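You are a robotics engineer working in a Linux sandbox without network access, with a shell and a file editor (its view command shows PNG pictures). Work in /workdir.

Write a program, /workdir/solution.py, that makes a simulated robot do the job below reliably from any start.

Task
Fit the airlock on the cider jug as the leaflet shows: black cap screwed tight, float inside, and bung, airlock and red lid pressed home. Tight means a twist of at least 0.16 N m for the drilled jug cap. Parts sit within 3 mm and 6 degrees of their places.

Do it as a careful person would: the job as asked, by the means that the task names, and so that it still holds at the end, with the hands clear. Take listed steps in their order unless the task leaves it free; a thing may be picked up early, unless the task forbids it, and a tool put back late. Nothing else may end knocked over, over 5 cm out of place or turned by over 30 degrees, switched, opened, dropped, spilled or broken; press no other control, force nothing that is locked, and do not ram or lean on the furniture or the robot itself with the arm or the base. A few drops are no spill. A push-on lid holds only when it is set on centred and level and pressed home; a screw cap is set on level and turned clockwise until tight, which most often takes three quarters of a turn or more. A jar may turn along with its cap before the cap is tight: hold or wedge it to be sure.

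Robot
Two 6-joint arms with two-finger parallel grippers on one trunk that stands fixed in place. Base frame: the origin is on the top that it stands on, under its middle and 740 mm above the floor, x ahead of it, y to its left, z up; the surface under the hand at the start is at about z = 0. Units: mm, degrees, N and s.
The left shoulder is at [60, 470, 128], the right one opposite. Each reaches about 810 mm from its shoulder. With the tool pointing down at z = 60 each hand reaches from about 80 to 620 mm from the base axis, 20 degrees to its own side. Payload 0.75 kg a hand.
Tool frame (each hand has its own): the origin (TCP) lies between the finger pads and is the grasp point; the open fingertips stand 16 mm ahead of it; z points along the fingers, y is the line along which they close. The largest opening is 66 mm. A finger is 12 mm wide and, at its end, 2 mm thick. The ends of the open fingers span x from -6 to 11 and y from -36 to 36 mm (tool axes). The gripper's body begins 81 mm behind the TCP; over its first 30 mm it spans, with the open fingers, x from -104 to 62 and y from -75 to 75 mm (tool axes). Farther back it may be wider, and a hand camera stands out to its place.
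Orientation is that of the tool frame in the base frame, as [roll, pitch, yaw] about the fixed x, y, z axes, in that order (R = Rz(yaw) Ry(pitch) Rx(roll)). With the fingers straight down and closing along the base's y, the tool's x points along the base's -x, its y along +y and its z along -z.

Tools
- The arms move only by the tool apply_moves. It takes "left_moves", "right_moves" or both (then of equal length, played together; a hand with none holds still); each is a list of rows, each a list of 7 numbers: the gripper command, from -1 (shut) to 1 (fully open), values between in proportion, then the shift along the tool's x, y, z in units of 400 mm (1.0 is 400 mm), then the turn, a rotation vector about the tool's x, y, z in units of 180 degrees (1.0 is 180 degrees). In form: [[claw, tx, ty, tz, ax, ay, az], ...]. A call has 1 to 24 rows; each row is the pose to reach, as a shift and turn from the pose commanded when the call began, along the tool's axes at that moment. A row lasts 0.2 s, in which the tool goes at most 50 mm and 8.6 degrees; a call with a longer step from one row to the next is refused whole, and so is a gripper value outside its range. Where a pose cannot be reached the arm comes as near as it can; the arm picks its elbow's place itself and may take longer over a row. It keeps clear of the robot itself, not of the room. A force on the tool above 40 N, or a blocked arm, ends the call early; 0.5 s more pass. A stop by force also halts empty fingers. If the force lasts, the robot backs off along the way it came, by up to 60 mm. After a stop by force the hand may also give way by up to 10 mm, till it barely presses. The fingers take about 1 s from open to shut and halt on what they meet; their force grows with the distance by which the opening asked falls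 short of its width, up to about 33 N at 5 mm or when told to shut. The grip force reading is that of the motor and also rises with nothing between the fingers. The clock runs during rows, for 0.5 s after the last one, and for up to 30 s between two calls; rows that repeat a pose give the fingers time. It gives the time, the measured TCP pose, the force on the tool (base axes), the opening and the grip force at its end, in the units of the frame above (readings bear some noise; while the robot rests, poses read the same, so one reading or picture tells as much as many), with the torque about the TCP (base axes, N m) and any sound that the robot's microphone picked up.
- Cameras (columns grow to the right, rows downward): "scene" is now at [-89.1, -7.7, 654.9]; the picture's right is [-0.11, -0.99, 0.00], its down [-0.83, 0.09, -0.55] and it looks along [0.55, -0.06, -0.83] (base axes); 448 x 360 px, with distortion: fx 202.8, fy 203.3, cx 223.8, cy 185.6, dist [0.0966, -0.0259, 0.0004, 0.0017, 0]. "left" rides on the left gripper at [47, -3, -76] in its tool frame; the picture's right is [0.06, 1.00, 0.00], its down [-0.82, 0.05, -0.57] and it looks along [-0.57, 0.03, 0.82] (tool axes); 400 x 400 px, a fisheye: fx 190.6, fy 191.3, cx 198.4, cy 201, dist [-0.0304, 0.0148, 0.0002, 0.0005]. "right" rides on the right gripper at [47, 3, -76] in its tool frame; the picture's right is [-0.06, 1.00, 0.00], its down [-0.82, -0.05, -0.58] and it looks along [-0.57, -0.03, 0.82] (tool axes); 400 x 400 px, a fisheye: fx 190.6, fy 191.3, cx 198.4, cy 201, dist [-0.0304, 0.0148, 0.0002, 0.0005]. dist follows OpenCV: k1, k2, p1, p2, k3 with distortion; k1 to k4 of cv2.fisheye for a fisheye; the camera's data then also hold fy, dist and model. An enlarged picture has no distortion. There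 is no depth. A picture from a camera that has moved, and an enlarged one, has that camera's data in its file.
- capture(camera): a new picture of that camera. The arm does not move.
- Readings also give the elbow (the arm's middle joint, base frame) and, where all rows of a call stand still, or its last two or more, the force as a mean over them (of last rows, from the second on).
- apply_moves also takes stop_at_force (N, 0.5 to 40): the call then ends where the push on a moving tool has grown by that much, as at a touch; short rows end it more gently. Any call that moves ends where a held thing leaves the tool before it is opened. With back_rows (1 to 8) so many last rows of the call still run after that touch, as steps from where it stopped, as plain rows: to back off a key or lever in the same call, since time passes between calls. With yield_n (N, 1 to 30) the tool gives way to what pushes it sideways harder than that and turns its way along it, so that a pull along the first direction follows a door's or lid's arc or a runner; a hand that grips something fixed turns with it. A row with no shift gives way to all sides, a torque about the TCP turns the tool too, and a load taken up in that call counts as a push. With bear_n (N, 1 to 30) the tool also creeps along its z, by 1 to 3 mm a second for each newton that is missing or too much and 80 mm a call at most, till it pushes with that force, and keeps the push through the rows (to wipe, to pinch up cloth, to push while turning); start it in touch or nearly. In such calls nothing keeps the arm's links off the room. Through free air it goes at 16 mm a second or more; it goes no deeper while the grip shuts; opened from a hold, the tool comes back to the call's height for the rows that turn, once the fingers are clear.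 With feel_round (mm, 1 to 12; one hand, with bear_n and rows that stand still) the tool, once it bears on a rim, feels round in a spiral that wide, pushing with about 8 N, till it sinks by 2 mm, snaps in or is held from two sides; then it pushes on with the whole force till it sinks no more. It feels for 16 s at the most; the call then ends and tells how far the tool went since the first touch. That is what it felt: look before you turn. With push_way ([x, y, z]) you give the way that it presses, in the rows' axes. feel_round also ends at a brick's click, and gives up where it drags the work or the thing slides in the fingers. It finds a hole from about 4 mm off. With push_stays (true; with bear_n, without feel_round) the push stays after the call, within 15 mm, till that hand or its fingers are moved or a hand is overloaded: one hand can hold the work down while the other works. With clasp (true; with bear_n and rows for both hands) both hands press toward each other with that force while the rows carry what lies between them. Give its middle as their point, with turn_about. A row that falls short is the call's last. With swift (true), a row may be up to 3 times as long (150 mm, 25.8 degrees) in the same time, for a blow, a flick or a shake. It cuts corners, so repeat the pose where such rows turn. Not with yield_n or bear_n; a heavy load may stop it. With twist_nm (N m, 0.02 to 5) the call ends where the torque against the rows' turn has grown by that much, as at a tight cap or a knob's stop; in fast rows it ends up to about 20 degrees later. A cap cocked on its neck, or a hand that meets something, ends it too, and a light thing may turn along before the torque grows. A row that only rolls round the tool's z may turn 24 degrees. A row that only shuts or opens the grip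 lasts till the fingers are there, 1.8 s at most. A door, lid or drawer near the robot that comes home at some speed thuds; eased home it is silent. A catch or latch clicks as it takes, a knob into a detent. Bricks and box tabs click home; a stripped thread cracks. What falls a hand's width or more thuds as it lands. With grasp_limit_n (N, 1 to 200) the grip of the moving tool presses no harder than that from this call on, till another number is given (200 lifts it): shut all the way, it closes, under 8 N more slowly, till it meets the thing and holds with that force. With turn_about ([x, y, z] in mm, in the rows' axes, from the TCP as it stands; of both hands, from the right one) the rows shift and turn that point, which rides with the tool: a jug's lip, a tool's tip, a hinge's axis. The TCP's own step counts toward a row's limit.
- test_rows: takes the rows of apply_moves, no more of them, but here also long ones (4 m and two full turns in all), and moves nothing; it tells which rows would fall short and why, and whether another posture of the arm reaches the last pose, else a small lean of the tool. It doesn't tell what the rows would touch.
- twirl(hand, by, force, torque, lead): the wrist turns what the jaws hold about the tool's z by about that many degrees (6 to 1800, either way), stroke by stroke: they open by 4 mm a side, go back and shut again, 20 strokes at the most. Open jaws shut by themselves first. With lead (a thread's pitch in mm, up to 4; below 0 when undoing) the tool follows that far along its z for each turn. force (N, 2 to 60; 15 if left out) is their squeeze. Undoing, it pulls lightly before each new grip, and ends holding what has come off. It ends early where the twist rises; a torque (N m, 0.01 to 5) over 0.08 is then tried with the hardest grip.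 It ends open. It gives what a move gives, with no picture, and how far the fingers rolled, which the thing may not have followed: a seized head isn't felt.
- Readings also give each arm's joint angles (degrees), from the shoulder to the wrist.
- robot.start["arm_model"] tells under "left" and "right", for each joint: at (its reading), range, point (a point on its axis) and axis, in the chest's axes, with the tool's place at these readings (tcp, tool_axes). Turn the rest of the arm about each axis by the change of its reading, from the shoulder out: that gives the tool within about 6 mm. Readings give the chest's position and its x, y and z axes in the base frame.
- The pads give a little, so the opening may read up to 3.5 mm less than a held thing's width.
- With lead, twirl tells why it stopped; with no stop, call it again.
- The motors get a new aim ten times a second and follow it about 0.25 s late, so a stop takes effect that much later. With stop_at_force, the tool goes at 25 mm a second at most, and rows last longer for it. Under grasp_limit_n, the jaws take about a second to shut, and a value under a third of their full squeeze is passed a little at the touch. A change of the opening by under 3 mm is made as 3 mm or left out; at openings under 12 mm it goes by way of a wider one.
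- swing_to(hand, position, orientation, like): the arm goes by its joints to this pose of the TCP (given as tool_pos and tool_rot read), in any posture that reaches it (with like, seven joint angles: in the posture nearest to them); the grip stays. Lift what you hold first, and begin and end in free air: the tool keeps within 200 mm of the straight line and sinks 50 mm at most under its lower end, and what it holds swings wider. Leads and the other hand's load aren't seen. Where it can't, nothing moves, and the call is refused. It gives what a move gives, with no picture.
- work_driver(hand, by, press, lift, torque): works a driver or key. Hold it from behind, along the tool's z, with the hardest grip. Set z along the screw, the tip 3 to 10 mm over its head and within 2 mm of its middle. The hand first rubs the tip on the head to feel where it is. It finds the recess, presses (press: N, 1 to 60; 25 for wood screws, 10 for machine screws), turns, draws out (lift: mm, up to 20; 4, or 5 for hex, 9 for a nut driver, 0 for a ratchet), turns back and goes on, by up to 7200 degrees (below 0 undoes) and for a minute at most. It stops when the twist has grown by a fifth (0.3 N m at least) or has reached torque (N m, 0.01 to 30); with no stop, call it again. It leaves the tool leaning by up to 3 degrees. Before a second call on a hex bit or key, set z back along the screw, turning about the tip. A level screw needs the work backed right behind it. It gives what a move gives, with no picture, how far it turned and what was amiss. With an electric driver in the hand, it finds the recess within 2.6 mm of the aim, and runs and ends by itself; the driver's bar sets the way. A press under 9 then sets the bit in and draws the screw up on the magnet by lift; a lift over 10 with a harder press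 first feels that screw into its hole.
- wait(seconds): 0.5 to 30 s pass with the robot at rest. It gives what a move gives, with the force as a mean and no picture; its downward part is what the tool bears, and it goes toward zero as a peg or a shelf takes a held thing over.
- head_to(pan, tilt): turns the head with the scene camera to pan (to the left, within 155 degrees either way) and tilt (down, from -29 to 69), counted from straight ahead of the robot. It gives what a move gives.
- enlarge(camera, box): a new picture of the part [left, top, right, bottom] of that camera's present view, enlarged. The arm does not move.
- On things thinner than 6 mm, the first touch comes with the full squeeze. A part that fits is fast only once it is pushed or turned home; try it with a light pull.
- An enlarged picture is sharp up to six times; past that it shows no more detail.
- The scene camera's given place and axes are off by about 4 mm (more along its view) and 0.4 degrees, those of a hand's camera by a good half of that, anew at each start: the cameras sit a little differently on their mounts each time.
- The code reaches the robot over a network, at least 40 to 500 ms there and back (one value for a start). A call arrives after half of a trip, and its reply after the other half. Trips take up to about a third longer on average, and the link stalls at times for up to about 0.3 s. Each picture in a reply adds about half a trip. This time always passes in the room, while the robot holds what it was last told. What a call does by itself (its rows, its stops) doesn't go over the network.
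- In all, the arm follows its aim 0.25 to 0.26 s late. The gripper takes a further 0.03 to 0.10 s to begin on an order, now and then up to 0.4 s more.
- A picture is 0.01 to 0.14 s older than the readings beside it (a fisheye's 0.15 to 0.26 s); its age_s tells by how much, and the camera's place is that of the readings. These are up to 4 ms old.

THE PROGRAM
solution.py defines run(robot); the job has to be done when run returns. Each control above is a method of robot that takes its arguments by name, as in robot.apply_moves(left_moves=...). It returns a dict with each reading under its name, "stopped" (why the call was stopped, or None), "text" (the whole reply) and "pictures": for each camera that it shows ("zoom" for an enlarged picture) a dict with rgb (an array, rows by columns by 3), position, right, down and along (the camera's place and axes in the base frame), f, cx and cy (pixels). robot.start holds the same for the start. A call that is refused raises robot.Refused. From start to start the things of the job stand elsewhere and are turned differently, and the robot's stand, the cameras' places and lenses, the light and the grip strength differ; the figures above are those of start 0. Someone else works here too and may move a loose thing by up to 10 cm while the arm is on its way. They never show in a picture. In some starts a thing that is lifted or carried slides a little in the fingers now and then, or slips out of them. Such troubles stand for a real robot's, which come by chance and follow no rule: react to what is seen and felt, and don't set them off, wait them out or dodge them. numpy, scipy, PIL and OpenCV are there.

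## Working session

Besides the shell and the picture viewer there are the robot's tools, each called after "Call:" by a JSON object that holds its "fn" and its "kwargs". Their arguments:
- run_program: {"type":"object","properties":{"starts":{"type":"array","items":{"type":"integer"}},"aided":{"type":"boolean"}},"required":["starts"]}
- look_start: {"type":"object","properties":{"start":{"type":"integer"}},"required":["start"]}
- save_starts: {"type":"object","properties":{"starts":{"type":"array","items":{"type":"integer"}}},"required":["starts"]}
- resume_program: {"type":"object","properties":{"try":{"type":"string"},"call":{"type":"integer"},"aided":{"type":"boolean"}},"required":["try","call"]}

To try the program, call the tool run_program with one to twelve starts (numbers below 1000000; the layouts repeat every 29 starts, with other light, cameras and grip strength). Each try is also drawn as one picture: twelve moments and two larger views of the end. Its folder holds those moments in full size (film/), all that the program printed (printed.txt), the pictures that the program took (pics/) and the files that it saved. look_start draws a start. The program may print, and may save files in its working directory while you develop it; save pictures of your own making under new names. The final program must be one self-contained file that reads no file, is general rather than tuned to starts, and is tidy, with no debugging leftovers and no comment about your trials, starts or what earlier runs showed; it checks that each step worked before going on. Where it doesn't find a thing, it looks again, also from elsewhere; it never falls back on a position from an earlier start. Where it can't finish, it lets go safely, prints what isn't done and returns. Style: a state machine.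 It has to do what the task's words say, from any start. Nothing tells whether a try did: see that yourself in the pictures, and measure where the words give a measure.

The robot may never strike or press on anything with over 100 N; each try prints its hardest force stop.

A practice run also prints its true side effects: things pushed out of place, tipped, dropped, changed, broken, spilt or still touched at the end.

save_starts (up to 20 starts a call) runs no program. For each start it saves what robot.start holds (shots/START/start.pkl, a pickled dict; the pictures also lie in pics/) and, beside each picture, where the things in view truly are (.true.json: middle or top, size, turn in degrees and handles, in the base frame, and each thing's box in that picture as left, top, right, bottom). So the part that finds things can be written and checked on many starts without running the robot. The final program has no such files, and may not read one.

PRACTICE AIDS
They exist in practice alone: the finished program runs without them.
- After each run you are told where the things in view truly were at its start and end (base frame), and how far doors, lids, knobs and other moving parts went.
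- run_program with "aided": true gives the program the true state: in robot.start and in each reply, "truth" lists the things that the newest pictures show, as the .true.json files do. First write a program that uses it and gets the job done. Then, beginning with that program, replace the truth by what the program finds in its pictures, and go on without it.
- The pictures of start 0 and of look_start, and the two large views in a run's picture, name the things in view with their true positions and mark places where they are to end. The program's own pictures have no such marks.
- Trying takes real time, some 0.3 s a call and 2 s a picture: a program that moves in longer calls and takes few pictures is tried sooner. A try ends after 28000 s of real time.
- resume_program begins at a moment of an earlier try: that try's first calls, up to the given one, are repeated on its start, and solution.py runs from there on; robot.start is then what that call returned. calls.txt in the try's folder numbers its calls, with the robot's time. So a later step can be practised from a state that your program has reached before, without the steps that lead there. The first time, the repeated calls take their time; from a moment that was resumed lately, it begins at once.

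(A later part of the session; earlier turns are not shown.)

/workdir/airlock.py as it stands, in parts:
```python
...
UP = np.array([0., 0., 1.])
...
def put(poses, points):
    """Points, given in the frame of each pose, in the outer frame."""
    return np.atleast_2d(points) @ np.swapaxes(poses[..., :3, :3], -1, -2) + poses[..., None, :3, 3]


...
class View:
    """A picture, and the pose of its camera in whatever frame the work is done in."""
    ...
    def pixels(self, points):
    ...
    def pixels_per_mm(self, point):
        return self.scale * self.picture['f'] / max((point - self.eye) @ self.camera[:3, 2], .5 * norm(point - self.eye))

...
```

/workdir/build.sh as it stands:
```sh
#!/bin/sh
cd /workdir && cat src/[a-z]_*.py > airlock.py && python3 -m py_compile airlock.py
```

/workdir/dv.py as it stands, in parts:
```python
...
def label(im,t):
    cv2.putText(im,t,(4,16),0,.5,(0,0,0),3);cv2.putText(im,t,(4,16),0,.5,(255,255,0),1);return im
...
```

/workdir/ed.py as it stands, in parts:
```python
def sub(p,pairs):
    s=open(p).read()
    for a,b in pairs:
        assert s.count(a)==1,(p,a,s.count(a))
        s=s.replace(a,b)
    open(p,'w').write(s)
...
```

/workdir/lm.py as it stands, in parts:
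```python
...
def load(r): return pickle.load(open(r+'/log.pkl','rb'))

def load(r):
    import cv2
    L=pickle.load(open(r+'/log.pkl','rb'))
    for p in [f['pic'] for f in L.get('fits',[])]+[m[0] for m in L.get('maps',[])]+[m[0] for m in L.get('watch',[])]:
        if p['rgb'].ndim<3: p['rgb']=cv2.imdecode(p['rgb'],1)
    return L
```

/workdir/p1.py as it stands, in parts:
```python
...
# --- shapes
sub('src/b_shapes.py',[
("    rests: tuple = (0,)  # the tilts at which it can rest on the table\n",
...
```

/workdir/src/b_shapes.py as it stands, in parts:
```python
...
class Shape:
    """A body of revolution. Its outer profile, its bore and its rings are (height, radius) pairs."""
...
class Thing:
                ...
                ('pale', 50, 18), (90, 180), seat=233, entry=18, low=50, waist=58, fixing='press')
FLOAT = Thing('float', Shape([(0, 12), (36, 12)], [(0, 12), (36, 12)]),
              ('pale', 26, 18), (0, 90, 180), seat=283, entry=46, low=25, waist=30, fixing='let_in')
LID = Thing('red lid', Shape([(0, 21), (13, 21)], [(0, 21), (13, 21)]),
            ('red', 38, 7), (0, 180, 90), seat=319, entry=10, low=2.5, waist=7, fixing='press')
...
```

```bash
cd /workdir && cat src/g_job.py | tail -n +331; cat dev.py exp_dev.py exp_drop.py ed.py fits.py rep.sh q1.py t2.py dv.py; ls runs
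```

```text
    def relay(self, way, places, onward):
        """A way that goes on to the best of the free places."""
        costs = self.easiest(way.arm, places, unspun(way.grip), HOVER, self.part)[0] + onward
        return way._replace(cost=way.cost + costs.min() + RELAY, stopover=places[costs.argmin()])

    # the states

    def survey(self):
        """Find the jug and the parts that are on the table, with the hands out of the way."""
        self.table = None
        for arm in self.arms:
            self.park(arm)
        away = self.done + [self.part] * (self.held is not None)
        wanted = [thing for thing in (JUG, AIRLOCK, CAP, LID, FLOAT, BLOCK, BUNG) if thing not in away]
        found, maps = {}, []
        for view in self.views():
            maps.append(Map(view))
            self.search(maps[-1], wanted, found)
            self.clutter = maps[0].clutter()
            missing = [thing for thing in wanted if thing in (JUG, self.part) and thing not in [*found, *self.stack]]
            if not missing:
                if self.on_jug and self.part in found:
                    self.note_off_jug()
                if len(maps) > 1:
                    self.robot.head_to(pan=0, tilt=56)
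                self.table = maps[0]
                return 'plan'
        raise Trouble(f'the {missing[0].name} is nowhere to be seen')

    def plan(self):
        """Choose the hand and the grip, and a place to hand the part over if no one hand can bring it home."""
        if self.done == PARTS:
            return 'finish'
        if self.on_jug:
            return {'screw': 'regrip', 'press': 'tamp', 'let_in': 'inspect'}[self.part.fixing]
        if self.held is not None:
            return 'carry'
        if self.part not in self.where:
            return 'survey'
        where = self.where[self.part]
        takings = list(self.takings(where))
        ways = [way._replace(cost=way.cost + self.fitting(way.arm, way.grip)[0]) for way in takings]
        if min([way.cost for way in ways], default=0) > RELAY:
            places, onward = self.free_places(min(stance_of(where)[0], 90))
            ways += [self.relay(way, places, onward) for way in takings]
        ways = [way for way in ways if np.isfinite(way.cost)]
        if not ways:
            raise Trouble(f'no hand can bring the {self.part.name} to the jug')
        self.way = min(ways, key=lambda way: way.cost)
        self.arm = self.way.arm
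        return 'pick'

    def pick(self):
        arm, part, grip = self.arm, self.part, self.way.grip
        planned = self.where[part]
        arm.opening = WIDEST if arm.mount is None else self.way.opening
        self.hover(raised(planned @ grip, HOVER))
        if arm.mount is None:
            arm.measure_mount()
        self.sight_part(28, part.rests)
        if angle_between(planned[:3, 2], self.where[part][:3, 2]) > 15:
            self.setbacks += 1
            return 'plan' if self.setbacks <= SETBACKS else 'back_off'
        arm.set_opening(self.way.opening)
        arm.steer(raised(self.where[part] @ grip, 26))
        self.sight_part(8)
        arm.settle(self.where[part] @ grip)
        self.held = inv(unspun(inv(self.where.pop(part)) @ arm.tool))
        arm.set_opening(0)
        arm.rise(HOVER)
        self.sight_load()
        return 'carry' if self.way.stopover is None else 'put_down'

    def stop_over(self):
        """Choose where to set down a part that can't be fitted as it is held."""
        grip = inv(self.held)
        places, onward = self.free_places(90 if angle_between(grip[:3, 2], -UP) > 58 else self.part.rests[0])
        self.way = self.relay(Way(0, self.arm, grip, 0), places, onward.clip(None, 99))
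        if not np.isfinite(self.way.cost):
            raise Trouble(f'the {self.part.name} can be brought nowhere as it is held')
        return 'put_down'

    def put_down(self):
        arm, part, place = self.arm, self.part, self.way.stopover
        self.goal = place @ self.easiest(arm, place, inv(self.held), HOVER)[1] @ self.held
        self.hover(self.over_goal(HOVER))
        if not self.askew:
            self.sight_load()
        arm.settle(self.over_goal(30 if self.askew else 12))
        self.lower(-15)
        arm.ease()
        self.where[part] = settled(part, arm.tool @ self.held)
        self.let_go()
        self.setbacks += 1
        return 'survey'

    def carry(self):
        cost, grip = self.fitting(self.arm, inv(self.held))
        if self.askew or not np.isfinite(cost):
            return 'stop_over'
        self.goal = self.seat(self.part) @ grip @ self.held
        self.hover(self.over_goal(self.part.entry + 30))
        self.sight_load()
        self.sight_jug(22)
        return 'set_on'

    def set_on(self):
        """Centre the part over its seat and let it down; where it meets the rim, try again and a little aside."""
        arm, part = self.arm, self.part
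        for aside in ((0, 0), (0, 0), (1.5, 0), (-1.5, 0), (0, 1.5), (0, -1.5)):
            arm.settle(self.over_goal(part.entry + 24), 2)
            self.sight_jug(8)
            arm.settle(self.over_goal(part.entry + 4), .7)
            self.sight_load()
            self.sight_jug(1.4)
            self.goal[:3, 3] += self.goal[:3, :2] @ aside
            arm.settle(self.over_goal(part.entry + 2), .5)
            self.lower(part.entry - put(inv(self.held), CORNER)[0, 2] + 4 if part is FLOAT else -5)
            if self.height() < part.entry - 3:
                self.viewpoint = inv(self.where[JUG]) @ self.over_goal(max(part.entry + 24, self.clear))
                self.on_jug, self.level, self.twists = True, self.where[JUG][2, 3], []
                self.loose += part.fixing == 'press'
                return part.fixing
            arm.steer(self.over_goal(part.entry + 8))
        raise Trouble(f'the {part.name} does not go in')

    def screw(self):
        """Turn the cap clockwise as far as the arm can, or until it is tight."""
        arm = self.arm
        for angle in range(0, 360, 15):
            caps = pose((arm.tool @ self.held)[:3, 3], about('z', -angle - np.array([0, 5, 10, 15.])) @ self.goal[:3, :3])
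            tools = caps @ inv(self.held)
            if self.fast or not np.isfinite(awkwardness(arm, tools[-1:], 25, self.obstacles(CAP), self.wide)[0]):
                break
            postures = arm.solve(tools)
            way = np.clip((postures[-1] - postures[0]) / .5, -1, 1)
            weight = 5 if len(self.twists) < 24 else 15      # once the thread has caught, weight keeps the jug from turning
            if not arm.play([command_for(posture, way) - arm.giving(weight * UP) for posture in postures[1:]]):
                raise Trouble('the hand was stopped while it turned the cap')
            self.twists.append(arm.torque[2])
            self.fast = np.mean(self.twists[-2:]) > min(np.median(self.twists), .25) + TWIST
        arm.ease()
        self.proud = self.height()
        self.let_go()
        return 'inspect' if self.fast or len(self.twists) > 100 else 'regrip'

    def regrip(self):
        """Take the cap anew, where the longest clockwise stroke begins."""
        arm, strokes = self.arm, []
        for pitch in range(0, 61, 10):
            grips = spin(SPINS) @ standing_grip(CAP.low, pitch)
            costs = awkwardness(arm, self.seat(CAP) @ grips, 35, self.obstacles(CAP), self.wide)
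            lengths = [np.argmin(np.r_[np.roll(costs[::-1], k + 1) < 2.2, False]) for k in range(len(SPINS))]
            strokes.append((max(lengths), grips[np.argmax(lengths)]))
        length, grip = max(strokes, key=lambda stroke: stroke[0])
        if length < 3:
            raise Trouble('the hand has no room to turn the cap')
        self.reach_for(grip, self.wide, 0)
        arm.set_opening(0)
        if not self.gripping():
            raise Trouble('the cap is not in the fingers')
        return 'screw'

    def reach_for(self, grip, opening, over):
        """Bring the fingers to a grip on the part that is on the jug, or `over` mm above that."""
        arm = self.arm
        arm.opening = opening
        self.hover(raised(self.seat(self.part) @ grip, self.proud + self.clear + 3))
        self.sight_fitted(12)
        self.goal = self.seat(self.part)
        arm.settle(raised(self.goal @ grip, self.proud + over))
        self.held = inv(arm.tool) @ raised(self.goal, self.proud) if not over else inv(grip)

    def press(self):
        """Press the part home. It is let go only if it is in deep enough to stay."""
        self.bear_down()
        self.proud = max(self.height(), 0)
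        if self.listen() > 0 and self.proud > self.part.entry / 2:
            self.note_off_jug()
            raise Trouble(f'the {self.part.name} does not go in')
        self.let_go()
        self.fast = self.listen() <= 0
        return 'inspect' if self.fast else 'tamp'

    def tamp(self):
        """Press the part home with the fingertips on its top, where they can't slide."""
        arm, part = self.arm, self.part
        ways = [self.easiest(arm, self.seat(part), standing_grip(part.shape.top, pitch), self.clear, *self.stack)
                for pitch in range(0, 51, 10)]
        cost, grip = min(ways, key=lambda way: way[0])
        if not np.isfinite(cost):
            raise Trouble(f'the top of the {part.name} is out of reach')
        self.reach_for(grip, .7 * self.width, 5)
        self.loose = max(self.listen(), 1)
        self.lower(-12)
        self.goal = arm.tool @ self.held
        if self.bear_down():
            self.loose = 0
        self.held, self.fast = None, self.listen() <= 0
        arm.rise(20)
        return 'inspect'

    def let_in(self):
        self.fast, self.proud = True, 0
        self.let_go()
        return 'inspect'

    def inspect(self):
        """Look at the part from where its seat was measured: it has to sit there low and level."""
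        part = self.part
        self.arm.opening = self.wide
        self.hover(self.where[JUG] @ self.viewpoint)
        if part is FLOAT:
            self.sight_jug(10)
            self.level = self.where[JUG][2, 3]
        tilt = self.sight_fitted(4 if part is FLOAT else 10)
        if not self.fast or self.proud > 4.5 or tilt > 6:
            raise Trouble(f'the {part.name} is not home')
        self.done.append(part)
        self.on_jug, self.fast, self.setbacks = False, False, 0
        return 'plan'

    def back_off(self):
        """After a setback: get clear, keeping a part that is carried, and look at everything anew."""
        arm = self.arm
        arm.ease()
        if self.on_jug or not self.gripping():
            arm.set_opening(self.wide)
            self.held, self.askew = None, False
        arm.rise(self.clear)
        for _ in range(5):
            if JUG in self.where and self.by_jug(arm, arm.joints):
                arm.rise(50)
        return 'survey'

    def finish(self):
        for arm in self.arms:
            self.park(arm)


def run(robot):
    Job(robot).run()
"""development harness: logging, overlays, truth survey, checkpoints"""
import sys,pickle,time,os
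import airlock
from dv import *
LINES=[]
def LOG(t,loud=False):
    LINES.append(t)
    if loud: print(t)
class Spy:
    def __init__(s,robot,n=0):
        s.r=robot;s.start=robot.start;s.Refused=robot.Refused;s.n=n;s.log=[];s.truth={};s.note(robot.start)
    def note(s,rep):
        for t in rep.get('truth') or []:
            o=s.truth.get(t['name'])
            if o and t['name']!='scrumpy bottle' and (t['centre'][2]<130 and o['centre'][2]<130 and abs(t['centre'][2]-o['centre'][2])<3 and norm(np.array(t['centre'])-o['centre'])>12): LOG(f"   MOVED c{s.n} {t['name']} {o['centre']}->{t['centre']}",True)
            s.truth[t['name']]=t
        if rep.get('clock') is not None: s.clock=rep['clock']
    def __getattr__(s,name):
        f=getattr(s.r,name)
        def g(**k):
            rep=f(**k);s.n+=1;s.note(rep)
            s.log.append((s.n,name,k,{a:b for a,b in rep.items() if a not in('pictures','text')}))
            if rep.get('stopped'): LOG(f'   !! call {s.n} stopped: '+str(rep['stopped']),True)
            if rep.get('heard'): LOG(f"   !! call {s.n} heard {rep['heard']}",rep['heard']!='snap')
            return rep
        return g
FITS=[];SPY=[None]
def shape_name(shape):
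    for t in [JUG,*PARTS]:
        if t.shape is shape: return t.name
    return 'neck' if shape is IN_STACK[JUG] else 'crown' if shape is IN_STACK[FLOAT] else 'other'
_locate=View.locate
def locate(self,shape,guess,reach,tilt,covers=(),**k):
    T,q=_locate(self,shape,guess,reach,tilt,covers,**k)
    d=put(T,shape.middle*UP)[0]-put(guess,shape.middle*UP)[0]
    if SPY[0] is not None:
        LOG(f'   fit#{len(FITS)} c{SPY[0].n} {shape_name(shape)} q={q:.2f} shift {d.round(1)} tilt {np.degrees(T[:3,2]-guess[:3,2]).round(1)}')
        FITS.append(dict(n=SPY[0].n,pic=self.picture,camera=self.camera,name=shape_name(shape),guess=guess,T=T,q=q,truth=dict(SPY[0].truth),reach=reach,tilt=tilt,squash=k.get('squash',1),covers=[(shape_name(a),b) for a,b in covers]))
    return T,q
View.locate=locate
def packed(pic): return dict(pic,rgb=cv2.imencode('.png',pic['rgb'])[1])
def save(job):
    P={}
    def pk(p): return P.setdefault(id(p),packed(p)) if id(p) not in P else P[id(p)]
    pickle.dump(dict(fits=[dict(f,pic=pk(f['pic'])) for f in FITS],calls=job.robot.log,maps=[(pk(a),b,c) for a,b,c in MAPS],watch=[(pk(w[0]),*w[1:]) for w in WATCH if w[-1]>.4]),open('log.pkl','wb'));open('log.txt','w').write('\n'.join(LINES)+'\n')
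MAPS=[]
_find=Map.find
def find(self,thing,tilt):
    w=_find(self,thing,tilt)
    if SPY[0] is not None:
        if not MAPS or MAPS[-1][0] is not self.view.picture: MAPS.append((self.view.picture,self.view.camera,dict(SPY[0].truth)))
        LOG(f"   map#{len(MAPS)-1} {thing.name} @{tilt} {None if w is None else (put(w,thing.shape.middle*UP)[0].round(),w[:3,2].round(1))}")
    return w
Map.find=find
_gained=Map.gained
WATCH=[]
def gained(self,colour,earlier,spot,reach):
    g=_gained(self,colour,earlier,spot,reach)
    if SPY[0] is not None:
        LOG(f'   watch#{len(WATCH)} c{SPY[0].n} {g:.2f}');WATCH.append((self.view.picture,len(MAPS)-1,spot,SPY[0].truth.get('cider jug'),g))
    return g
Map.gained=gained
STATES=[];CP=[False]
def instrument(job):
    import inspect as I
    src=I.getsource(Job);names=[l.split('def ')[1].split('(')[0] for l in src[src.index('# the states'):].split('\n') if l.startswith('    def ') and l.endswith('(self):')]
    def wrap(name,f):
        def g(s):
            a=s.arm
            if CP[0]: checkpoint(s,name)
            LOG(f"> {name:9s} {s.part.name[-4:]} {a.side[0]} c{s.robot.n} t{s.robot.clock:.0f} gap {a.gap} F {a.force} q {a.joints.round(0)}"+(f" off {(a.tool@s.held-s.goal)[:3,3].round(1)}" if s.held is not None and s.goal is not None else ''))
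            try: r=f(s)
            except Exception as e:
                LOG(f'   TROUBLE {name} c{s.robot.n}: {e!r}');raise
            finally:
                if name=='inspect': LOG(f'   proud {s.proud:.1f}')
                if name=='screw': LOG(f'   twists {len(s.twists)} {np.round(s.twists[-6:],2)} proud {s.proud:.1f}')
            return r
        return g
    for n in names: setattr(Job,n,wrap(n,getattr(Job,n)))
class Pickler(pickle.Pickler):
    def persistent_id(s,o):
        if isinstance(o,Spy): return 'spy'
        if isinstance(o,Thing): return o.name
def checkpoint(job,state):
    with open(f'cp_{job.robot.n:03d}_{state}.pkl','wb') as f: Pickler(f).dump((job.__dict__,state,job.robot.n,job.robot.start,job.robot.truth))
def restore(cls,robot,path):
    spy=Spy(robot);SPY[0]=spy
    class U(pickle.Unpickler):
        def persistent_load(s,i): return spy if i=='spy' else {t.name:t for t in [JUG,BLOCK,*PARTS]}[i]
    job=cls.__new__(cls);job.__dict__,state,spy.n,spy.start,spy.truth=U(open(path,'rb')).load()
    return job,state
def truth_survey(job):
    for n,t in job.robot.truth.items():
        if n in NAMES and NAMES[n] not in job.done:
            T=truepose(t);th=NAMES[n];job.where[th]=job.surveyed[th]=resting(th,put(T,th.shape.middle*UP)[0],T[:3,2])
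    job.clutter=[]
    for n,t in job.robot.truth.items():
        c=np.array(t['centre'])
        if n=='airlock block': job.clutter.append((c[0],c[1],48,26))
        if n=='scrumpy bottle': job.clutter.append((c[0],c[1],40,250))
        if n=='leaflet':
            R=about('z',t['yaw'])
            for a in np.arange(-180,181,45): job.clutter+=[(*(c+R@[a,-56,0])[:2],42,110),(*(c+R@[a,0,0])[:2],50,265)]
import sys; sys.path.insert(0,'/workdir')
from dev import *
def run(robot):
    job=Job(Spy(robot));SPY[0]=job.robot
    instrument(job)
    try: job.run()
    finally: save(job)
import sys; sys.path.insert(0,'/workdir')
from dev import *
def run(robot):
    job=Job(Spy(robot));SPY[0]=job.robot
    instrument(job)
    rnd=np.random.default_rng(int(abs(robot.start['left_tool_pos'][0])*10)+SEED)
    dropped=set();state=[None]
    _carry=Job.carry;_play=Arm.play
    def carry(s):
        state[0]='carry'
        try: return _carry(s)
        finally: state[0]=None
    def play(a,postures):
        if state[0]=='carry' and a is job.arm and job.part not in dropped and job.held is not None:
            dropped.add(job.part)
            k=int(rnd.uniform(0,DEPTH)*len(postures))
            if k: _play(a,postures[:k])
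            a.opening=job.wide;_play(a,[a.aim]);a.opening=0;_play(a,[a.aim])
            LOG(f'   DROPPED {job.part.name} from {a.tool[:3,3].round()}',True)
            postures=postures[k:]
        return _play(a,postures)
    Job.carry=carry;Arm.play=play
    try: job.run()
    finally: save(job)
SEED=0;DEPTH=.7
def sub(p,pairs):
    s=open(p).read()
    for a,b in pairs:
        assert s.count(a)==1,(p,a,s.count(a))
        s=s.replace(a,b)
    open(p,'w').write(s)
def between(p,a,b,new):
    s=open(p).read();i=s.index(a);j=s.index(b,i) if b else len(s)
    open(p,'w').write(s[:i]+new+s[j:])
from dv import *
SH={t.name:t.shape for t in [JUG,*PARTS]};SH['neck']=IN_STACK[JUG];SH['crown']=IN_STACK[FLOAT]
def show(run,idx=None,cols=5,scale=.95,out='pics/m.png'):
    F=load(run)['fits'];ims=[]
    for i in (idx if idx is not None else range(len(F))):
        f=F[i];v=View(f['pic'],f['camera'])
        ims.append(label(draw(v,[(SH[f['name']],f['T'])] if f['name'] in SH else [],scale,[(SH[a],b) for a,b in f['covers']]),f"#{i} c{f['n']} {f['name']} {f['q']:.2f}"))
    tiles(ims,cols,out)
if __name__=='__main__':
    show(sys.argv[1],eval(sys.argv[2]) if len(sys.argv)>2 else None,*[eval(a) for a in sys.argv[3:]])
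for d in runs/$1*; do echo "== $d"; grep -h -E "^> (press|let_in|tamp|stop_over|put_down)|heard|^   proud|TROUBLE|MOVED|twists|stopped" $d/log.txt | sed -E 's/ q \[[^]]*\]//; s/ F \[[^]]*\]//; s/ t[0-9]+ gap [0-9.]+//; s/!! call [0-9]+ //; s/  +/ /g' | awk '/twists/{last=$0;next} {if(last){print last;last=""} print}' | cut -c1-100 | tr '\n' ';' | cut -c1-${2:-1300}; echo; done
import glob,re,collections,sys
import numpy as np
Q=collections.defaultdict(list);S=collections.defaultdict(list)
for f in [g for p in sys.argv[1:] for g in glob.glob(f'runs/{p}*/log.txt')]:
    st=None;k=0
    for l in open(f):
        if l.startswith('>'): st=l.split()[1];part=l.split()[2];k=0
        m=re.match(r'   fit#\d+ c\d+ (.*) q=([\d.]+) shift \[(.*?)\]',l)
        if m:
            key=(m[1],st,part,min(k,3) if st in('pick','set_on') else '')
            Q[key].append(float(m[2]));S[key].append(np.linalg.norm(np.array(m[3].split(),float)));k+=1
for k in sorted(Q,key=str): print(k,len(Q[k]),np.round(np.percentile(Q[k],[0,10,50,100]),2),np.round(np.percentile(S[k],[50,90,100]),1))
from dev import *
from sv0 import data
class R:
    Refused=Exception
sel=eval(sys.argv[1]) if len(sys.argv)>1 else range(29)
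for n,P,T in data():
    s=n%29
    if s not in sel: continue
    r=R();r.start=pickle.load(open(f'shots/{s}/start.pkl','rb'))
    job=Job(r);job.park=lambda a:0;job.views=lambda:[stitched(P[1:])];job.survey();out=[];t=time.process_time()
    for p in PARTS:
        try: job.plan()
        except Trouble: out.append('-------');job.done.append(p);continue
        c=job.way.cost;job.grip=job.way.grip;job.stopover=job.way.stopover
        out.append(f'{job.arm.side[0]} {c:4.1f} {'N' if job.way.opening<job.wide else 'p'}{np.degrees(np.arccos(-job.grip[2,2])):.0f} '+('' if job.stopover is None else f'R{job.stopover[:2,3].round()}'))
        job.done.append(p);job.where.pop(p)
    print(s,' | '.join(out),round(time.process_time()-t,1),flush=True)
from airlock import *
from lm import load,grid as tiles
import time,pickle,sys,glob
np.set_printoptions(precision=2,suppress=True,linewidth=220)
def draw(view,items,scale=1.5,covers=(),gamma=.8):
    im=cv2.resize((255*(view.rgb/255)**gamma).astype(np.uint8),None,fx=scale,fy=scale,interpolation=cv2.INTER_CUBIC)
    for i,(shape,T) in enumerate(items):
        P,U,N=view.outline(shape,T,[*covers,*items[:i],*items[i+1:]] if not isinstance(shape,Wire) else (),6)
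        for u in U: cv2.circle(im,tuple(int(k) for k in np.round((u+.5)*scale-.5)),1,[(0,255,0),(0,0,255),(255,0,255)][i%3],-1)
    return im
def label(im,t):
    cv2.putText(im,t,(4,16),0,.5,(0,0,0),3);cv2.putText(im,t,(4,16),0,.5,(255,255,0),1);return im
NAMES={'cider jug':JUG,'drilled jug cap':CAP,'rubber bung':BUNG,'airlock':AIRLOCK,'airlock float':FLOAT,'airlock lid':LID}
def truepose(t):
    R=about('z',t['yaw'])@about('y',-t['tilt']) if t['tilt']>20 else np.eye(3)
    return pose(np.array(t['centre'])-R[:,2]*t['size'][2]/2,R)
004_start5
005_start5
006_start5
007_start1
008_start0
008_start1
008_start18
008_start5
008_start7
008_start8
009_start1
009_start25
010_start0
010_start7
011_start8
012_start1
012_start25
012_start3
012_start8
013_start1
013_start25
013_start3
013_start8
014_start25
015_start116
015_start117
015_start118
015_start119
015_start120
015_start121
015_start122
015_start123
015_start124
015_start125
015_start126
015_start127
016_start128
016_start129
016_start130
016_start131
016_start132
016_start133
016_start134
016_start135
016_start136
017_start137
017_start138
017_start139
017_start140
017_start141
017_start142
017_start143
017_start144
018_start1
018_start15
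018_start25
018_start3
018_start4
018_start7
019_start1
019_start145
019_start147
019_start150
019_start151
019_start153
019_start154
019_start155
019_start156
019_start157
019_start158
019_start25
020_start0
021_start151
021_start153
021_start155
021_start158
022_start159
022_start161
022_start162
022_start164
022_start165
022_start166
```

```bash
cd /workdir && grep -n "float q=" runs/022_start164/log.txt | head -30; grep -n -E "DROPPED|TROUBLE" runs/022_start16[146]/log.txt runs/022_start159/log.txt | cut -c1-170 | head -70; cat lm.py
```

```text
201:   fit#60 c413 float q=0.87 shift [ 0.4 -1.1  1.4] tilt [-0.5  0.3 -0. ]
202:   fit#61 c415 float q=0.82 shift [ 1.2  0.1 -0.9] tilt [-1.1 -0.1 -0. ]
203:   fit#62 c421 float q=0.83 shift [ 0.6 -0.  -0.7] tilt [ 0.5 -0.5 -0. ]
221:   fit#63 c448 float q=0.88 shift [-1.7 -0.1  0.3] tilt [-0.5  0.1 -0. ]
222:   fit#64 c448 float q=0.56 shift [3.2 1.2 3.2] tilt [ -1.3  -0.8 -13. ]
223:   fit#65 c448 float q=0.56 shift [3.2 1.2 3.2] tilt [ 1.3  0.8 13. ]
224:   fit#66 c448 float q=0.50 shift [ 6.1 -0.4 -1.2] tilt [-0.3 -1.1 -5.9]
225:   fit#67 c448 float q=0.50 shift [ 6.2 -0.4 -1.3] tilt [0.3 1.  5.8]
226:   fit#68 c448 float q=0.96 shift [-2.7 -0.2  1.7] tilt [3.9 0.2 0.1]
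227:   fit#69 c448 float q=0.95 shift [-2.7 -0.2  1.7] tilt [-3.9 -0.2 -0.1]
232:   fit#70 c453 float q=0.86 shift [ 2.  -1.5 -0.9] tilt [ 0.6 -0.4  0. ]
233:   fit#71 c453 float q=0.50 shift [ 2.6 -1.4  7.8] tilt [-1.3  8.5 -6.2]
234:   fit#72 c453 float q=0.50 shift [ 2.6 -1.4  7.8] tilt [ 1.3 -8.5  6.2]
235:   fit#73 c453 float q=0.50 shift [17.4  0.1  3. ] tilt [ 0.6 -6.2  5.7]
236:   fit#74 c453 float q=0.51 shift [17.3  0.1  3. ] tilt [-0.6  6.2 -5.6]
237:   fit#75 c453 float q=0.88 shift [ 2.2 -1.5  0.2] tilt [-0.9  0.5 -0. ]
238:   fit#76 c453 float q=0.89 shift [ 2.2 -1.5  0.2] tilt [ 0.9 -0.5  0. ]
239:   fit#77 c455 float q=0.85 shift [ 2.5  0.7 -1. ] tilt [ 1.3 -0.   0. ]
240:   fit#78 c459 float q=0.84 shift [ 2.1  0.3 -0.1] tilt [-0.6 -0.4  0. ]
252:   fit#79 c480 float q=0.84 shift [ 0.7 -0.5  2.2] tilt [ 0.1  0.2 -0.4]
263:   fit#80 c509 float q=0.87 shift [ 4.   6.1 -0.2] tilt [-0.2 -0.4  1. ]
264:   fit#81 c509 float q=0.99 shift [3.8 6.1 0.1] tilt [ 9.3 12.3 -1.8]
265:   fit#82 c509 float q=0.98 shift [3.8 6.1 0.1] tilt [ -9.3 -12.3   1.8]
266:   fit#83 c509 float q=0.63 shift [-0.8  7.8 27.8] tilt [ 1.4 -1.7 -0. ]
267:   fit#84 c509 float q=0.58 shift [-1.   8.1 19.6] tilt [-1.3  1.7  0. ]
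268:   fit#85 c509 float q=0.93 shift [3.8 6.2 0. ] tilt [ 0.4  0.8 -1.9]
269:   fit#86 c509 float q=0.93 shift [3.8 6.2 0. ] tilt [-0.4 -0.8  1.9]
279:   fit#87 c524 float q=0.83 shift [ 1.1 -0.6  2.5] tilt [-0.1 -0.1  0.1]
280:   fit#88 c524 float q=0.82 shift [ 1.7 -0.5  4.2] tilt [ -9.  -11.9  -3.6]
281:   fit#89 c524 float q=0.82 shift [ 1.7 -0.5  4.2] tilt [ 9.  11.9  3.6]
runs/022_start161/log.txt:16:   DROPPED black cap from [134. 292.  82.]
runs/022_start161/log.txt:22:   TROUBLE carry c38: Trouble('the black cap is not in the fingers')
runs/022_start161/log.txt:87:   DROPPED bung from [287. 328.  88.]
runs/022_start161/log.txt:92:   TROUBLE carry c216: Trouble('the bung is not in the fingers')
runs/022_start161/log.txt:139:   DROPPED airlock from [113. 180. 144.]
runs/022_start161/log.txt:141:   TROUBLE carry c295: Trouble('the airlock is not in the fingers')
runs/022_start161/log.txt:186:   DROPPED float from [ 232. -102.  314.]
runs/022_start161/log.txt:187:   TROUBLE carry c380: Trouble('the float is not in the fingers')
runs/022_start161/log.txt:221:   TROUBLE inspect c439: Trouble('the float is not where it was')
runs/022_start161/log.txt:231:   TROUBLE plan c449: Trouble('no hand can bring the float to the jug')
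runs/022_start161/log.txt:239:   TROUBLE plan c459: Trouble('no hand can bring the float to the jug')
runs/022_start161/log.txt:247:   TROUBLE plan c469: Trouble('no hand can bring the float to the jug')
runs/022_start161/log.txt:255:   TROUBLE plan c479: Trouble('no hand can bring the float to the jug')
runs/022_start161/log.txt:263:   TROUBLE plan c489: Trouble('no hand can bring the float to the jug')
runs/022_start161/log.txt:271:   TROUBLE plan c499: Trouble('no hand can bring the float to the jug')
runs/022_start161/log.txt:279:   TROUBLE plan c509: Trouble('no hand can bring the float to the jug')
runs/022_start161/log.txt:287:   TROUBLE plan c519: Trouble('no hand can bring the float to the jug')
runs/022_start161/log.txt:295:   TROUBLE plan c529: Trouble('no hand can bring the float to the jug')
runs/022_start164/log.txt:20:   DROPPED black cap from [151.  94.  80.]
runs/022_start164/log.txt:25:   TROUBLE carry c44: Trouble('the black cap is not in the fingers')
runs/022_start164/log.txt:97:   DROPPED bung from [332. 279.  97.]
runs/022_start164/log.txt:101:   TROUBLE carry c237: Trouble('the bung is not in the fingers')
runs/022_start164/log.txt:147:   DROPPED airlock from [ 101. -122.   75.]
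runs/022_start164/log.txt:153:   TROUBLE carry c326: Trouble('the airlock is not in the fingers')
runs/022_start164/log.txt:205:   DROPPED float from [ 184. -153.   98.]
runs/022_start164/log.txt:208:   TROUBLE carry c427: Trouble('the float is not in the fingers')
runs/022_start164/log.txt:319:   TROUBLE inspect c584: Trouble('the float is not where it was')
runs/022_start164/log.txt:333:   TROUBLE inspect c597: Trouble('the float is not where it was')
runs/022_start164/log.txt:347:   TROUBLE inspect c610: Trouble('the float is not where it was')
runs/022_start164/log.txt:386:   TROUBLE pick c647: Trouble('the float is not where it was')
runs/022_start164/log.txt:396:   TROUBLE plan c663: Trouble('no hand can bring the float to the jug')
runs/022_start166/log.txt:19:   DROPPED black cap from [191.  84.  77.]
runs/022_start166/log.txt:22:   TROUBLE carry c39: Trouble('the black cap is not in the fingers')
runs/022_start166/log.txt:93:   DROPPED bung from [195. 220.  78.]
runs/022_start166/log.txt:97:   TROUBLE carry c230: Trouble('the bung is not in the fingers')
runs/022_start166/log.txt:184:   TROUBLE inspect c366: Trouble('the bung is not where it was')
runs/022_start166/log.txt:241:   DROPPED airlock from [288. -86.  82.]
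runs/022_start166/log.txt:248:   TROUBLE carry c477: Trouble('the airlock is not in the fingers')
runs/022_start166/log.txt:295:   DROPPED float from [356. -49. 100.]
runs/022_start166/log.txt:298:   TROUBLE carry c566: Trouble('the float is not in the fingers')
runs/022_start166/log.txt:348:   TROUBLE inspect c645: Trouble('the float is not where it was')
runs/022_start166/log.txt:358:   TROUBLE plan c655: Trouble('no hand can bring the float to the jug')
runs/022_start166/log.txt:366:   TROUBLE plan c665: Trouble('no hand can bring the float to the jug')
runs/022_start166/log.txt:374:   TROUBLE plan c675: Trouble('no hand can bring the float to the jug')
runs/022_start166/log.txt:382:   TROUBLE plan c685: Trouble('no hand can bring the float to the jug')
runs/022_start166/log.txt:390:   TROUBLE plan c695: Trouble('no hand can bring the float to the jug')
runs/022_start166/log.txt:398:   TROUBLE plan c705: Trouble('no hand can bring the float to the jug')
runs/022_start166/log.txt:406:   TROUBLE plan c715: Trouble('no hand can bring the float to the jug')
runs/022_start166/log.txt:414:   TROUBLE plan c725: Trouble('no hand can bring the float to the jug')
runs/022_start159/log.txt:22:   DROPPED black cap from [259. -38.  79.]
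runs/022_start159/log.txt:26:   TROUBLE carry c46: Trouble('the black cap is not in the fingers')
runs/022_start159/log.txt:96:   DROPPED bung from [262. 226.  87.]
runs/022_start159/log.txt:103:   TROUBLE carry c242: Trouble('the bung is not in the fingers')
runs/022_start159/log.txt:149:   DROPPED airlock from [402. -60.  80.]
runs/022_start159/log.txt:158:   TROUBLE carry c339: Trouble('the airlock is not in the fingers')
runs/022_start159/log.txt:209:   DROPPED float from [ 229. -100.   94.]
runs/022_start159/log.txt:212:   TROUBLE carry c440: Trouble('the float is not in the fingers')
runs/022_start159/log.txt:283:   TROUBLE inspect c542: Trouble('the float is not where it was')
runs/022_start159/log.txt:297:   TROUBLE inspect c557: Trouble('the float is not where it was')
runs/022_start159/log.txt:311:   TROUBLE inspect c572: Trouble('the float is not where it was')
runs/022_start159/log.txt:325:   TROUBLE inspect c587: Trouble('the float is not where it was')
runs/022_start159/log.txt:339:   TROUBLE inspect c602: Trouble('the float is not where it was')
runs/022_start159/log.txt:353:   TROUBLE inspect c617: Trouble('the float is not where it was')
runs/022_start159/log.txt:367:   TROUBLE inspect c632: Trouble('the float is not where it was')
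runs/022_start159/log.txt:381:   TROUBLE inspect c647: Trouble('the float is not where it was')
import pickle,sys,numpy as np
from PIL import Image
def grid(ims,cols,out='pics/m.png',scale=1):
    w=max(i.shape[1] for i in ims);h=max(i.shape[0] for i in ims)
    M=Image.new('RGB',(w*cols,h*((len(ims)+cols-1)//cols)))
    for k,i in enumerate(ims): M.paste(Image.fromarray(i),(w*(k%cols),h*(k//cols)))
    if scale!=1: M=M.resize((int(M.width*scale),int(M.height*scale)),Image.LANCZOS)
    M.save(out)
def load(r): return pickle.load(open(r+'/log.pkl','rb'))

def load(r):
    import cv2
    L=pickle.load(open(r+'/log.pkl','rb'))
    for p in [f['pic'] for f in L.get('fits',[])]+[m[0] for m in L.get('maps',[])]+[m[0] for m in L.get('watch',[])]:
        if p['rgb'].ndim<3: p['rgb']=cv2.imdecode(p['rgb'],1)
    return L
```

```bash
cd /workdir && cat > raw.py <<'E'
from dv import *
# raw pictures: python3 raw.py run "[idx]" cols scale
ims=[]
for a in sys.argv[3:]:
    run,idx=a.split(':');F=load('runs/'+run)['fits']
    for i in eval('['+idx+']'):
        f=F[i];v=View(f['pic'],f['camera']);c=v.pixels(put(f['T'],18*UP)[0]);h=int(32*v.pixels_per_mm(put(f['T'],18*UP)[0]))
        im=cv2.getRectSubPix(f['pic']['rgb'],(2*h,2*h),tuple(map(float,c)));im=cv2.resize(im,(int(sys.argv[2]),)*2,interpolation=cv2.INTER_CUBIC)
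        ims.append(label(im,f"{run[-3:]} #{i} {f['name']} {f['q']:.2f}"))
tiles(ims,int(sys.argv[1]))
E
for s in 159 161 166 165; do echo $s; grep "float q=" runs/022_start$s/log.txt | awk '{print $1,$2}' | sort -u -k2,2 | tr '\n' ' '; echo; done; python3 raw.py 4 380 022_start164:60,61,62,63,70,77,78,79,80,87,94,95
```

```text
159
fit#60 c424 fit#61 c426 fit#62 c433 fit#63 c471 fit#70 c482 fit#77 c505 fit#84 c507 fit#85 c513 fit#86 c515 fit#89 c524 
161
fit#57 c366 fit#58 c369 fit#59 c376 fit#60 c395 fit#67 c397 fit#68 c404 fit#69 c411 fit#72 c421 
166
fit#97 c551 fit#98 c553 fit#99 c560 fit#100 c587 fit#107 c602 fit#114 c604 fit#115 c611 fit#116 c616 fit#119 c625 
165
fit#86 c548 fit#87 c550 fit#88 c557 fit#89 c585 fit#96 c587 fit#97 c594 fit#98 c608 fit#101 c617 
```

View /workdir/pics/m.png

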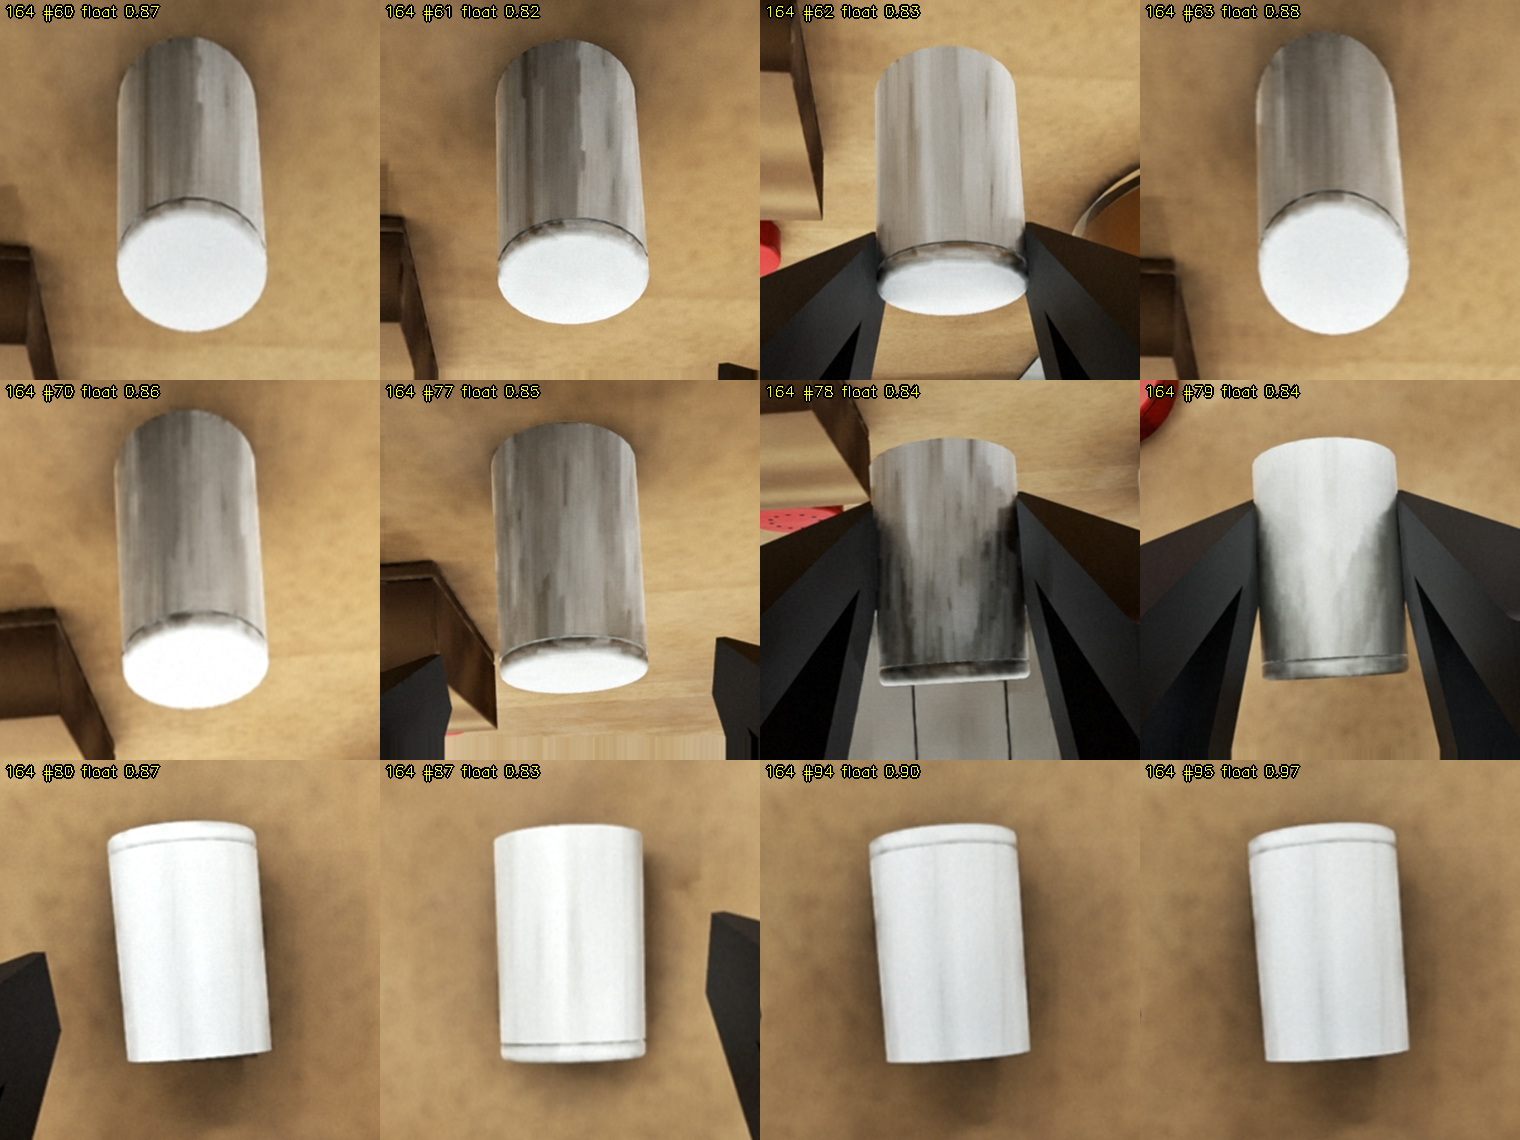

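```bash
cd /workdir && grep -E "crown q=" runs/022_start159/log.txt | head -3;  grep -E "lid q=" runs/022_start162/log.txt | awk '{print $1,$2}' | sort -u -k2,2 | tr '\n' ' '; python3 raw.py 4 380 022_start159:63,70,77,84 022_start161:60,67,68,69 022_start166:100,107,114,115
```

```text
   fit#92 c542 crown q=0.34 shift [-1.4 -2.  -2.8] tilt [-0.3 -1.  -0. ]
   fit#94 c557 crown q=0.34 shift [-1.9 -2.3 -2.5] tilt [-0.3 -0.7 -0. ]
   fit#96 c572 crown q=0.33 shift [-1.  -2.9 -2.5] tilt [-0.7 -1.3 -0. ]
fit#224 c1001 fit#227 c1017 fit#230 c1034 fit#233 c1051 fit#236 c1069 fit#239 c1087 fit#241 c1106 fit#244 c1115 fit#247 c1133 fit#253 c1148 fit#256 c1165 fit#259 c1183 fit#262 c1201 fit#264 c1221 fit#267 c1230 fit#270 c1244 fit#273 c1261 fit#276 c1280 fit#118 c559 fit#119 c561 fit#120 c594 fit#127 c596 fit#128 c603 fit#129 c630 fit#136 c632 fit#137 c637 fit#138 c639 fit#141 c650 fit#144 c668 fit#147 c685 fit#150 c703 fit#153 c721 fit#156 c738 fit#158 c758 fit#161 c769 fit#164 c786 fit#167 c804 fit#170 c822 fit#173 c839 fit#176 c856 fit#178 c876 fit#184 c887 fit#192 c907 fit#200 c922 fit#208 c939 fit#216 c952 fit#219 c969 fit#221 c990 
```

View /workdir/pics/m.png

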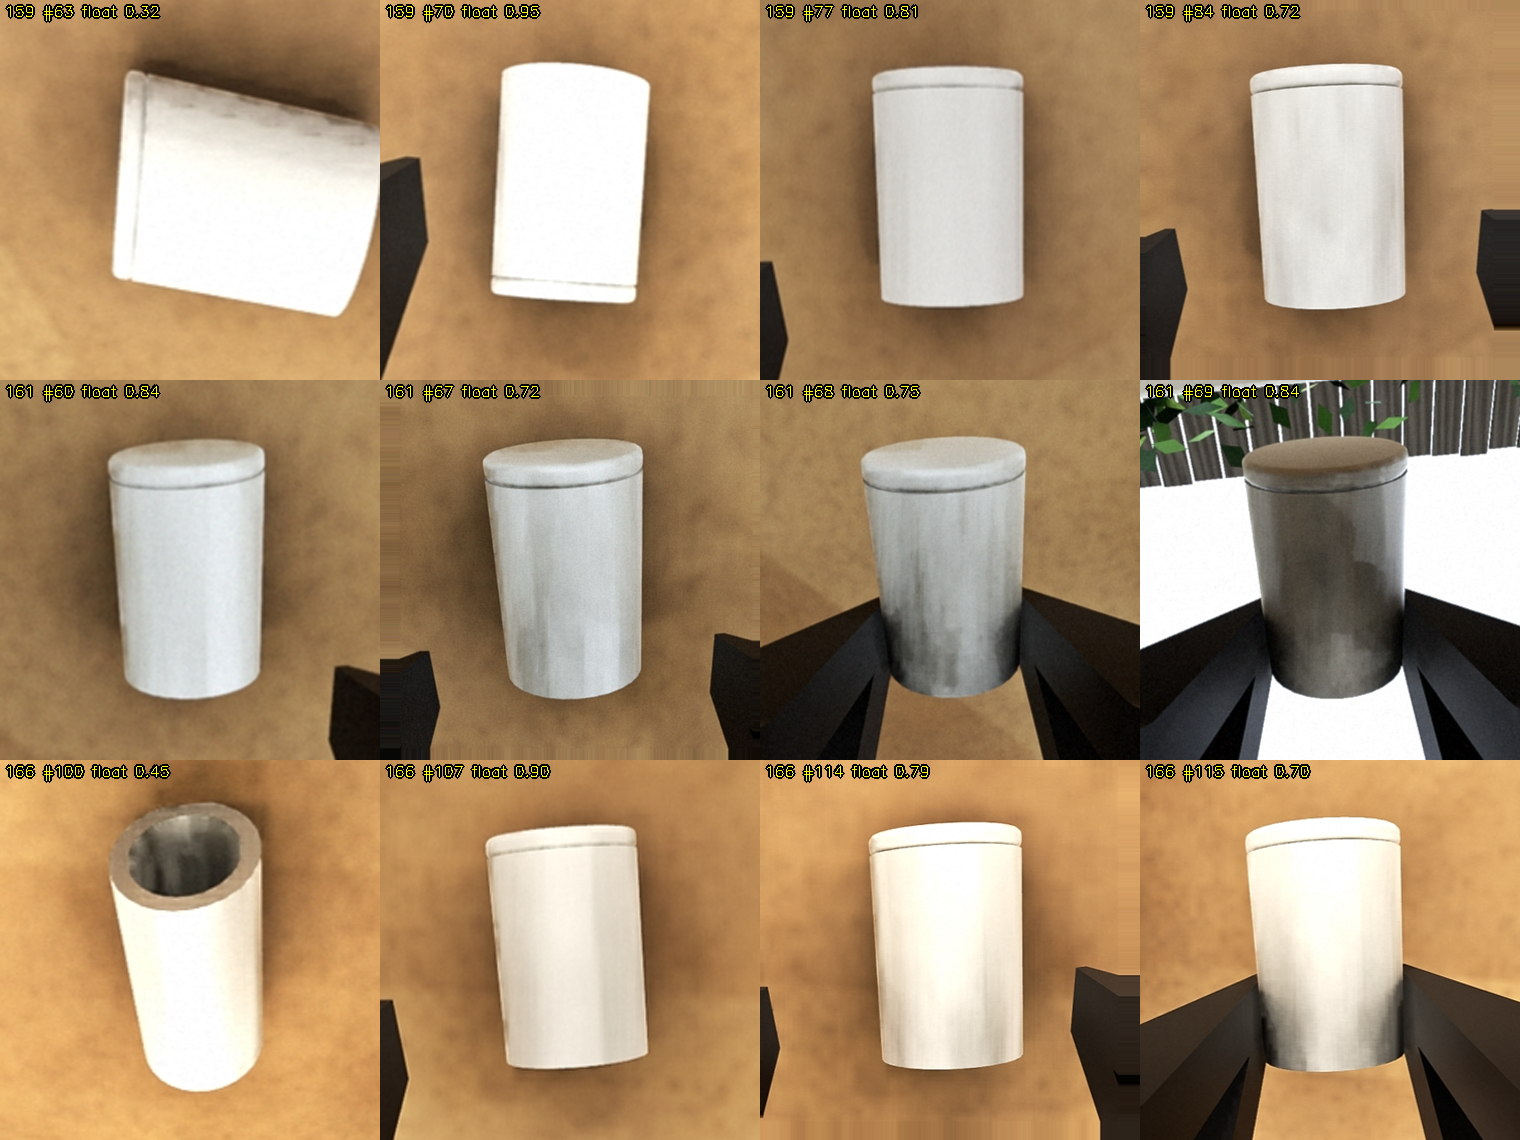

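```bash
cd /workdir && cp -r src src_v4 && python3 - <<'E'
from ed import *
sub('src/b_shapes.py',[
("""FLOAT = Thing('float', Shape([(0, 12), (36, 12)], [(0, 12), (36, 12)]),""",
 """FLOAT = Thing('float', Shape([(0, 12), (35, 12), (36, 11.3)], [(0, 12), (0, 9), (33, 12), (35.7, 11.6)], [(32.9, 9), (33, 0)]),"""),
("""LID = Thing('red lid', Shape([(0, 21), (13, 21)], [(0, 21), (13, 21)]),""",
 """LID = Thing('red lid', Shape([(0, 21), (13, 21)], [(0, 21), (0, 18.3), (13, 21)], [(9.9, 18.3), (10, 0)]),"""),
])
E
./build.sh; python3 raw.py 4 380 022_start162:118,119,120,127,128,129,136,137 021_start151:70,71,72,73; python3 - <<'E'
import sys; sys.path.insert(0,'/workdir')
from dv import *
F=load('runs/022_start162')['fits']
for i in (118,120,129): print(F[i]['truth']['airlock lid'])
F=load('runs/022_start164')['fits']
for i in (60,63,80,87,94): print(F[i]['truth']['airlock float'], F[i]['T'][:3,2])
E
```

```text
{'name': 'airlock lid', 'centre': [390.0, -149.0, 7.0], 'size': [42.0, 42.0, 13.0], 'yaw': -115.0, 'tilt': 0, 'foot_top_z': [0.0, 13.0]}
{'name': 'airlock lid', 'centre': [392.0, -145.0, 7.0], 'size': [42.0, 42.0, 13.0], 'yaw': -123.0, 'tilt': 0, 'foot_top_z': [0.0, 13.0]}
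{'name': 'airlock lid', 'centre': [322.0, -168.0, 7.0], 'size': [42.0, 42.0, 13.0], 'yaw': 0.0, 'tilt': 180, 'foot_top_z': [0.0, 13.0]}
{'name': 'airlock float', 'centre': [186.0, -153.0, 18.0], 'size': [24.0, 24.0, 36.0], 'yaw': -146.0, 'tilt': 0, 'foot_top_z': [0.0, 36.0]} [-0.01  0.    1.  ]
{'name': 'airlock float', 'centre': [186.0, -154.0, 18.0], 'size': [24.0, 24.0, 36.0], 'yaw': -142.0, 'tilt': 0, 'foot_top_z': [0.0, 36.0]} [-0.01  0.    1.  ]
{'name': 'airlock float', 'centre': [442.0, -210.0, 12.0], 'size': [24.0, 24.0, 36.0], 'yaw': -122.0, 'tilt': 89, 'foot_top_z': [-5.0, 29.0]} [-0.87  0.49  0.02]
{'name': 'airlock float', 'centre': [442.0, -210.0, 12.0], 'size': [24.0, 24.0, 36.0], 'yaw': -122.0, 'tilt': 89, 'foot_top_z': [-5.0, 29.0]} [ 0.87 -0.5   0.  ]
{'name': 'airlock float', 'centre': [442.0, -210.0, 12.0], 'size': [24.0, 24.0, 36.0], 'yaw': -122.0, 'tilt': 89, 'foot_top_z': [-5.0, 29.0]} [-0.87  0.5   0.  ]Traceback (most recent call last):
  File "/workdir/raw.py", line 7, in <module>
    f=F[i];v=View(f['pic'],f['camera']);c=v.pixels(put(f['T'],18*UP)[0]);h=int(32*v.pixels_per_mm(put(f['T'],18*UP)[0]))
      ~^^^
IndexError: list index out of range
```

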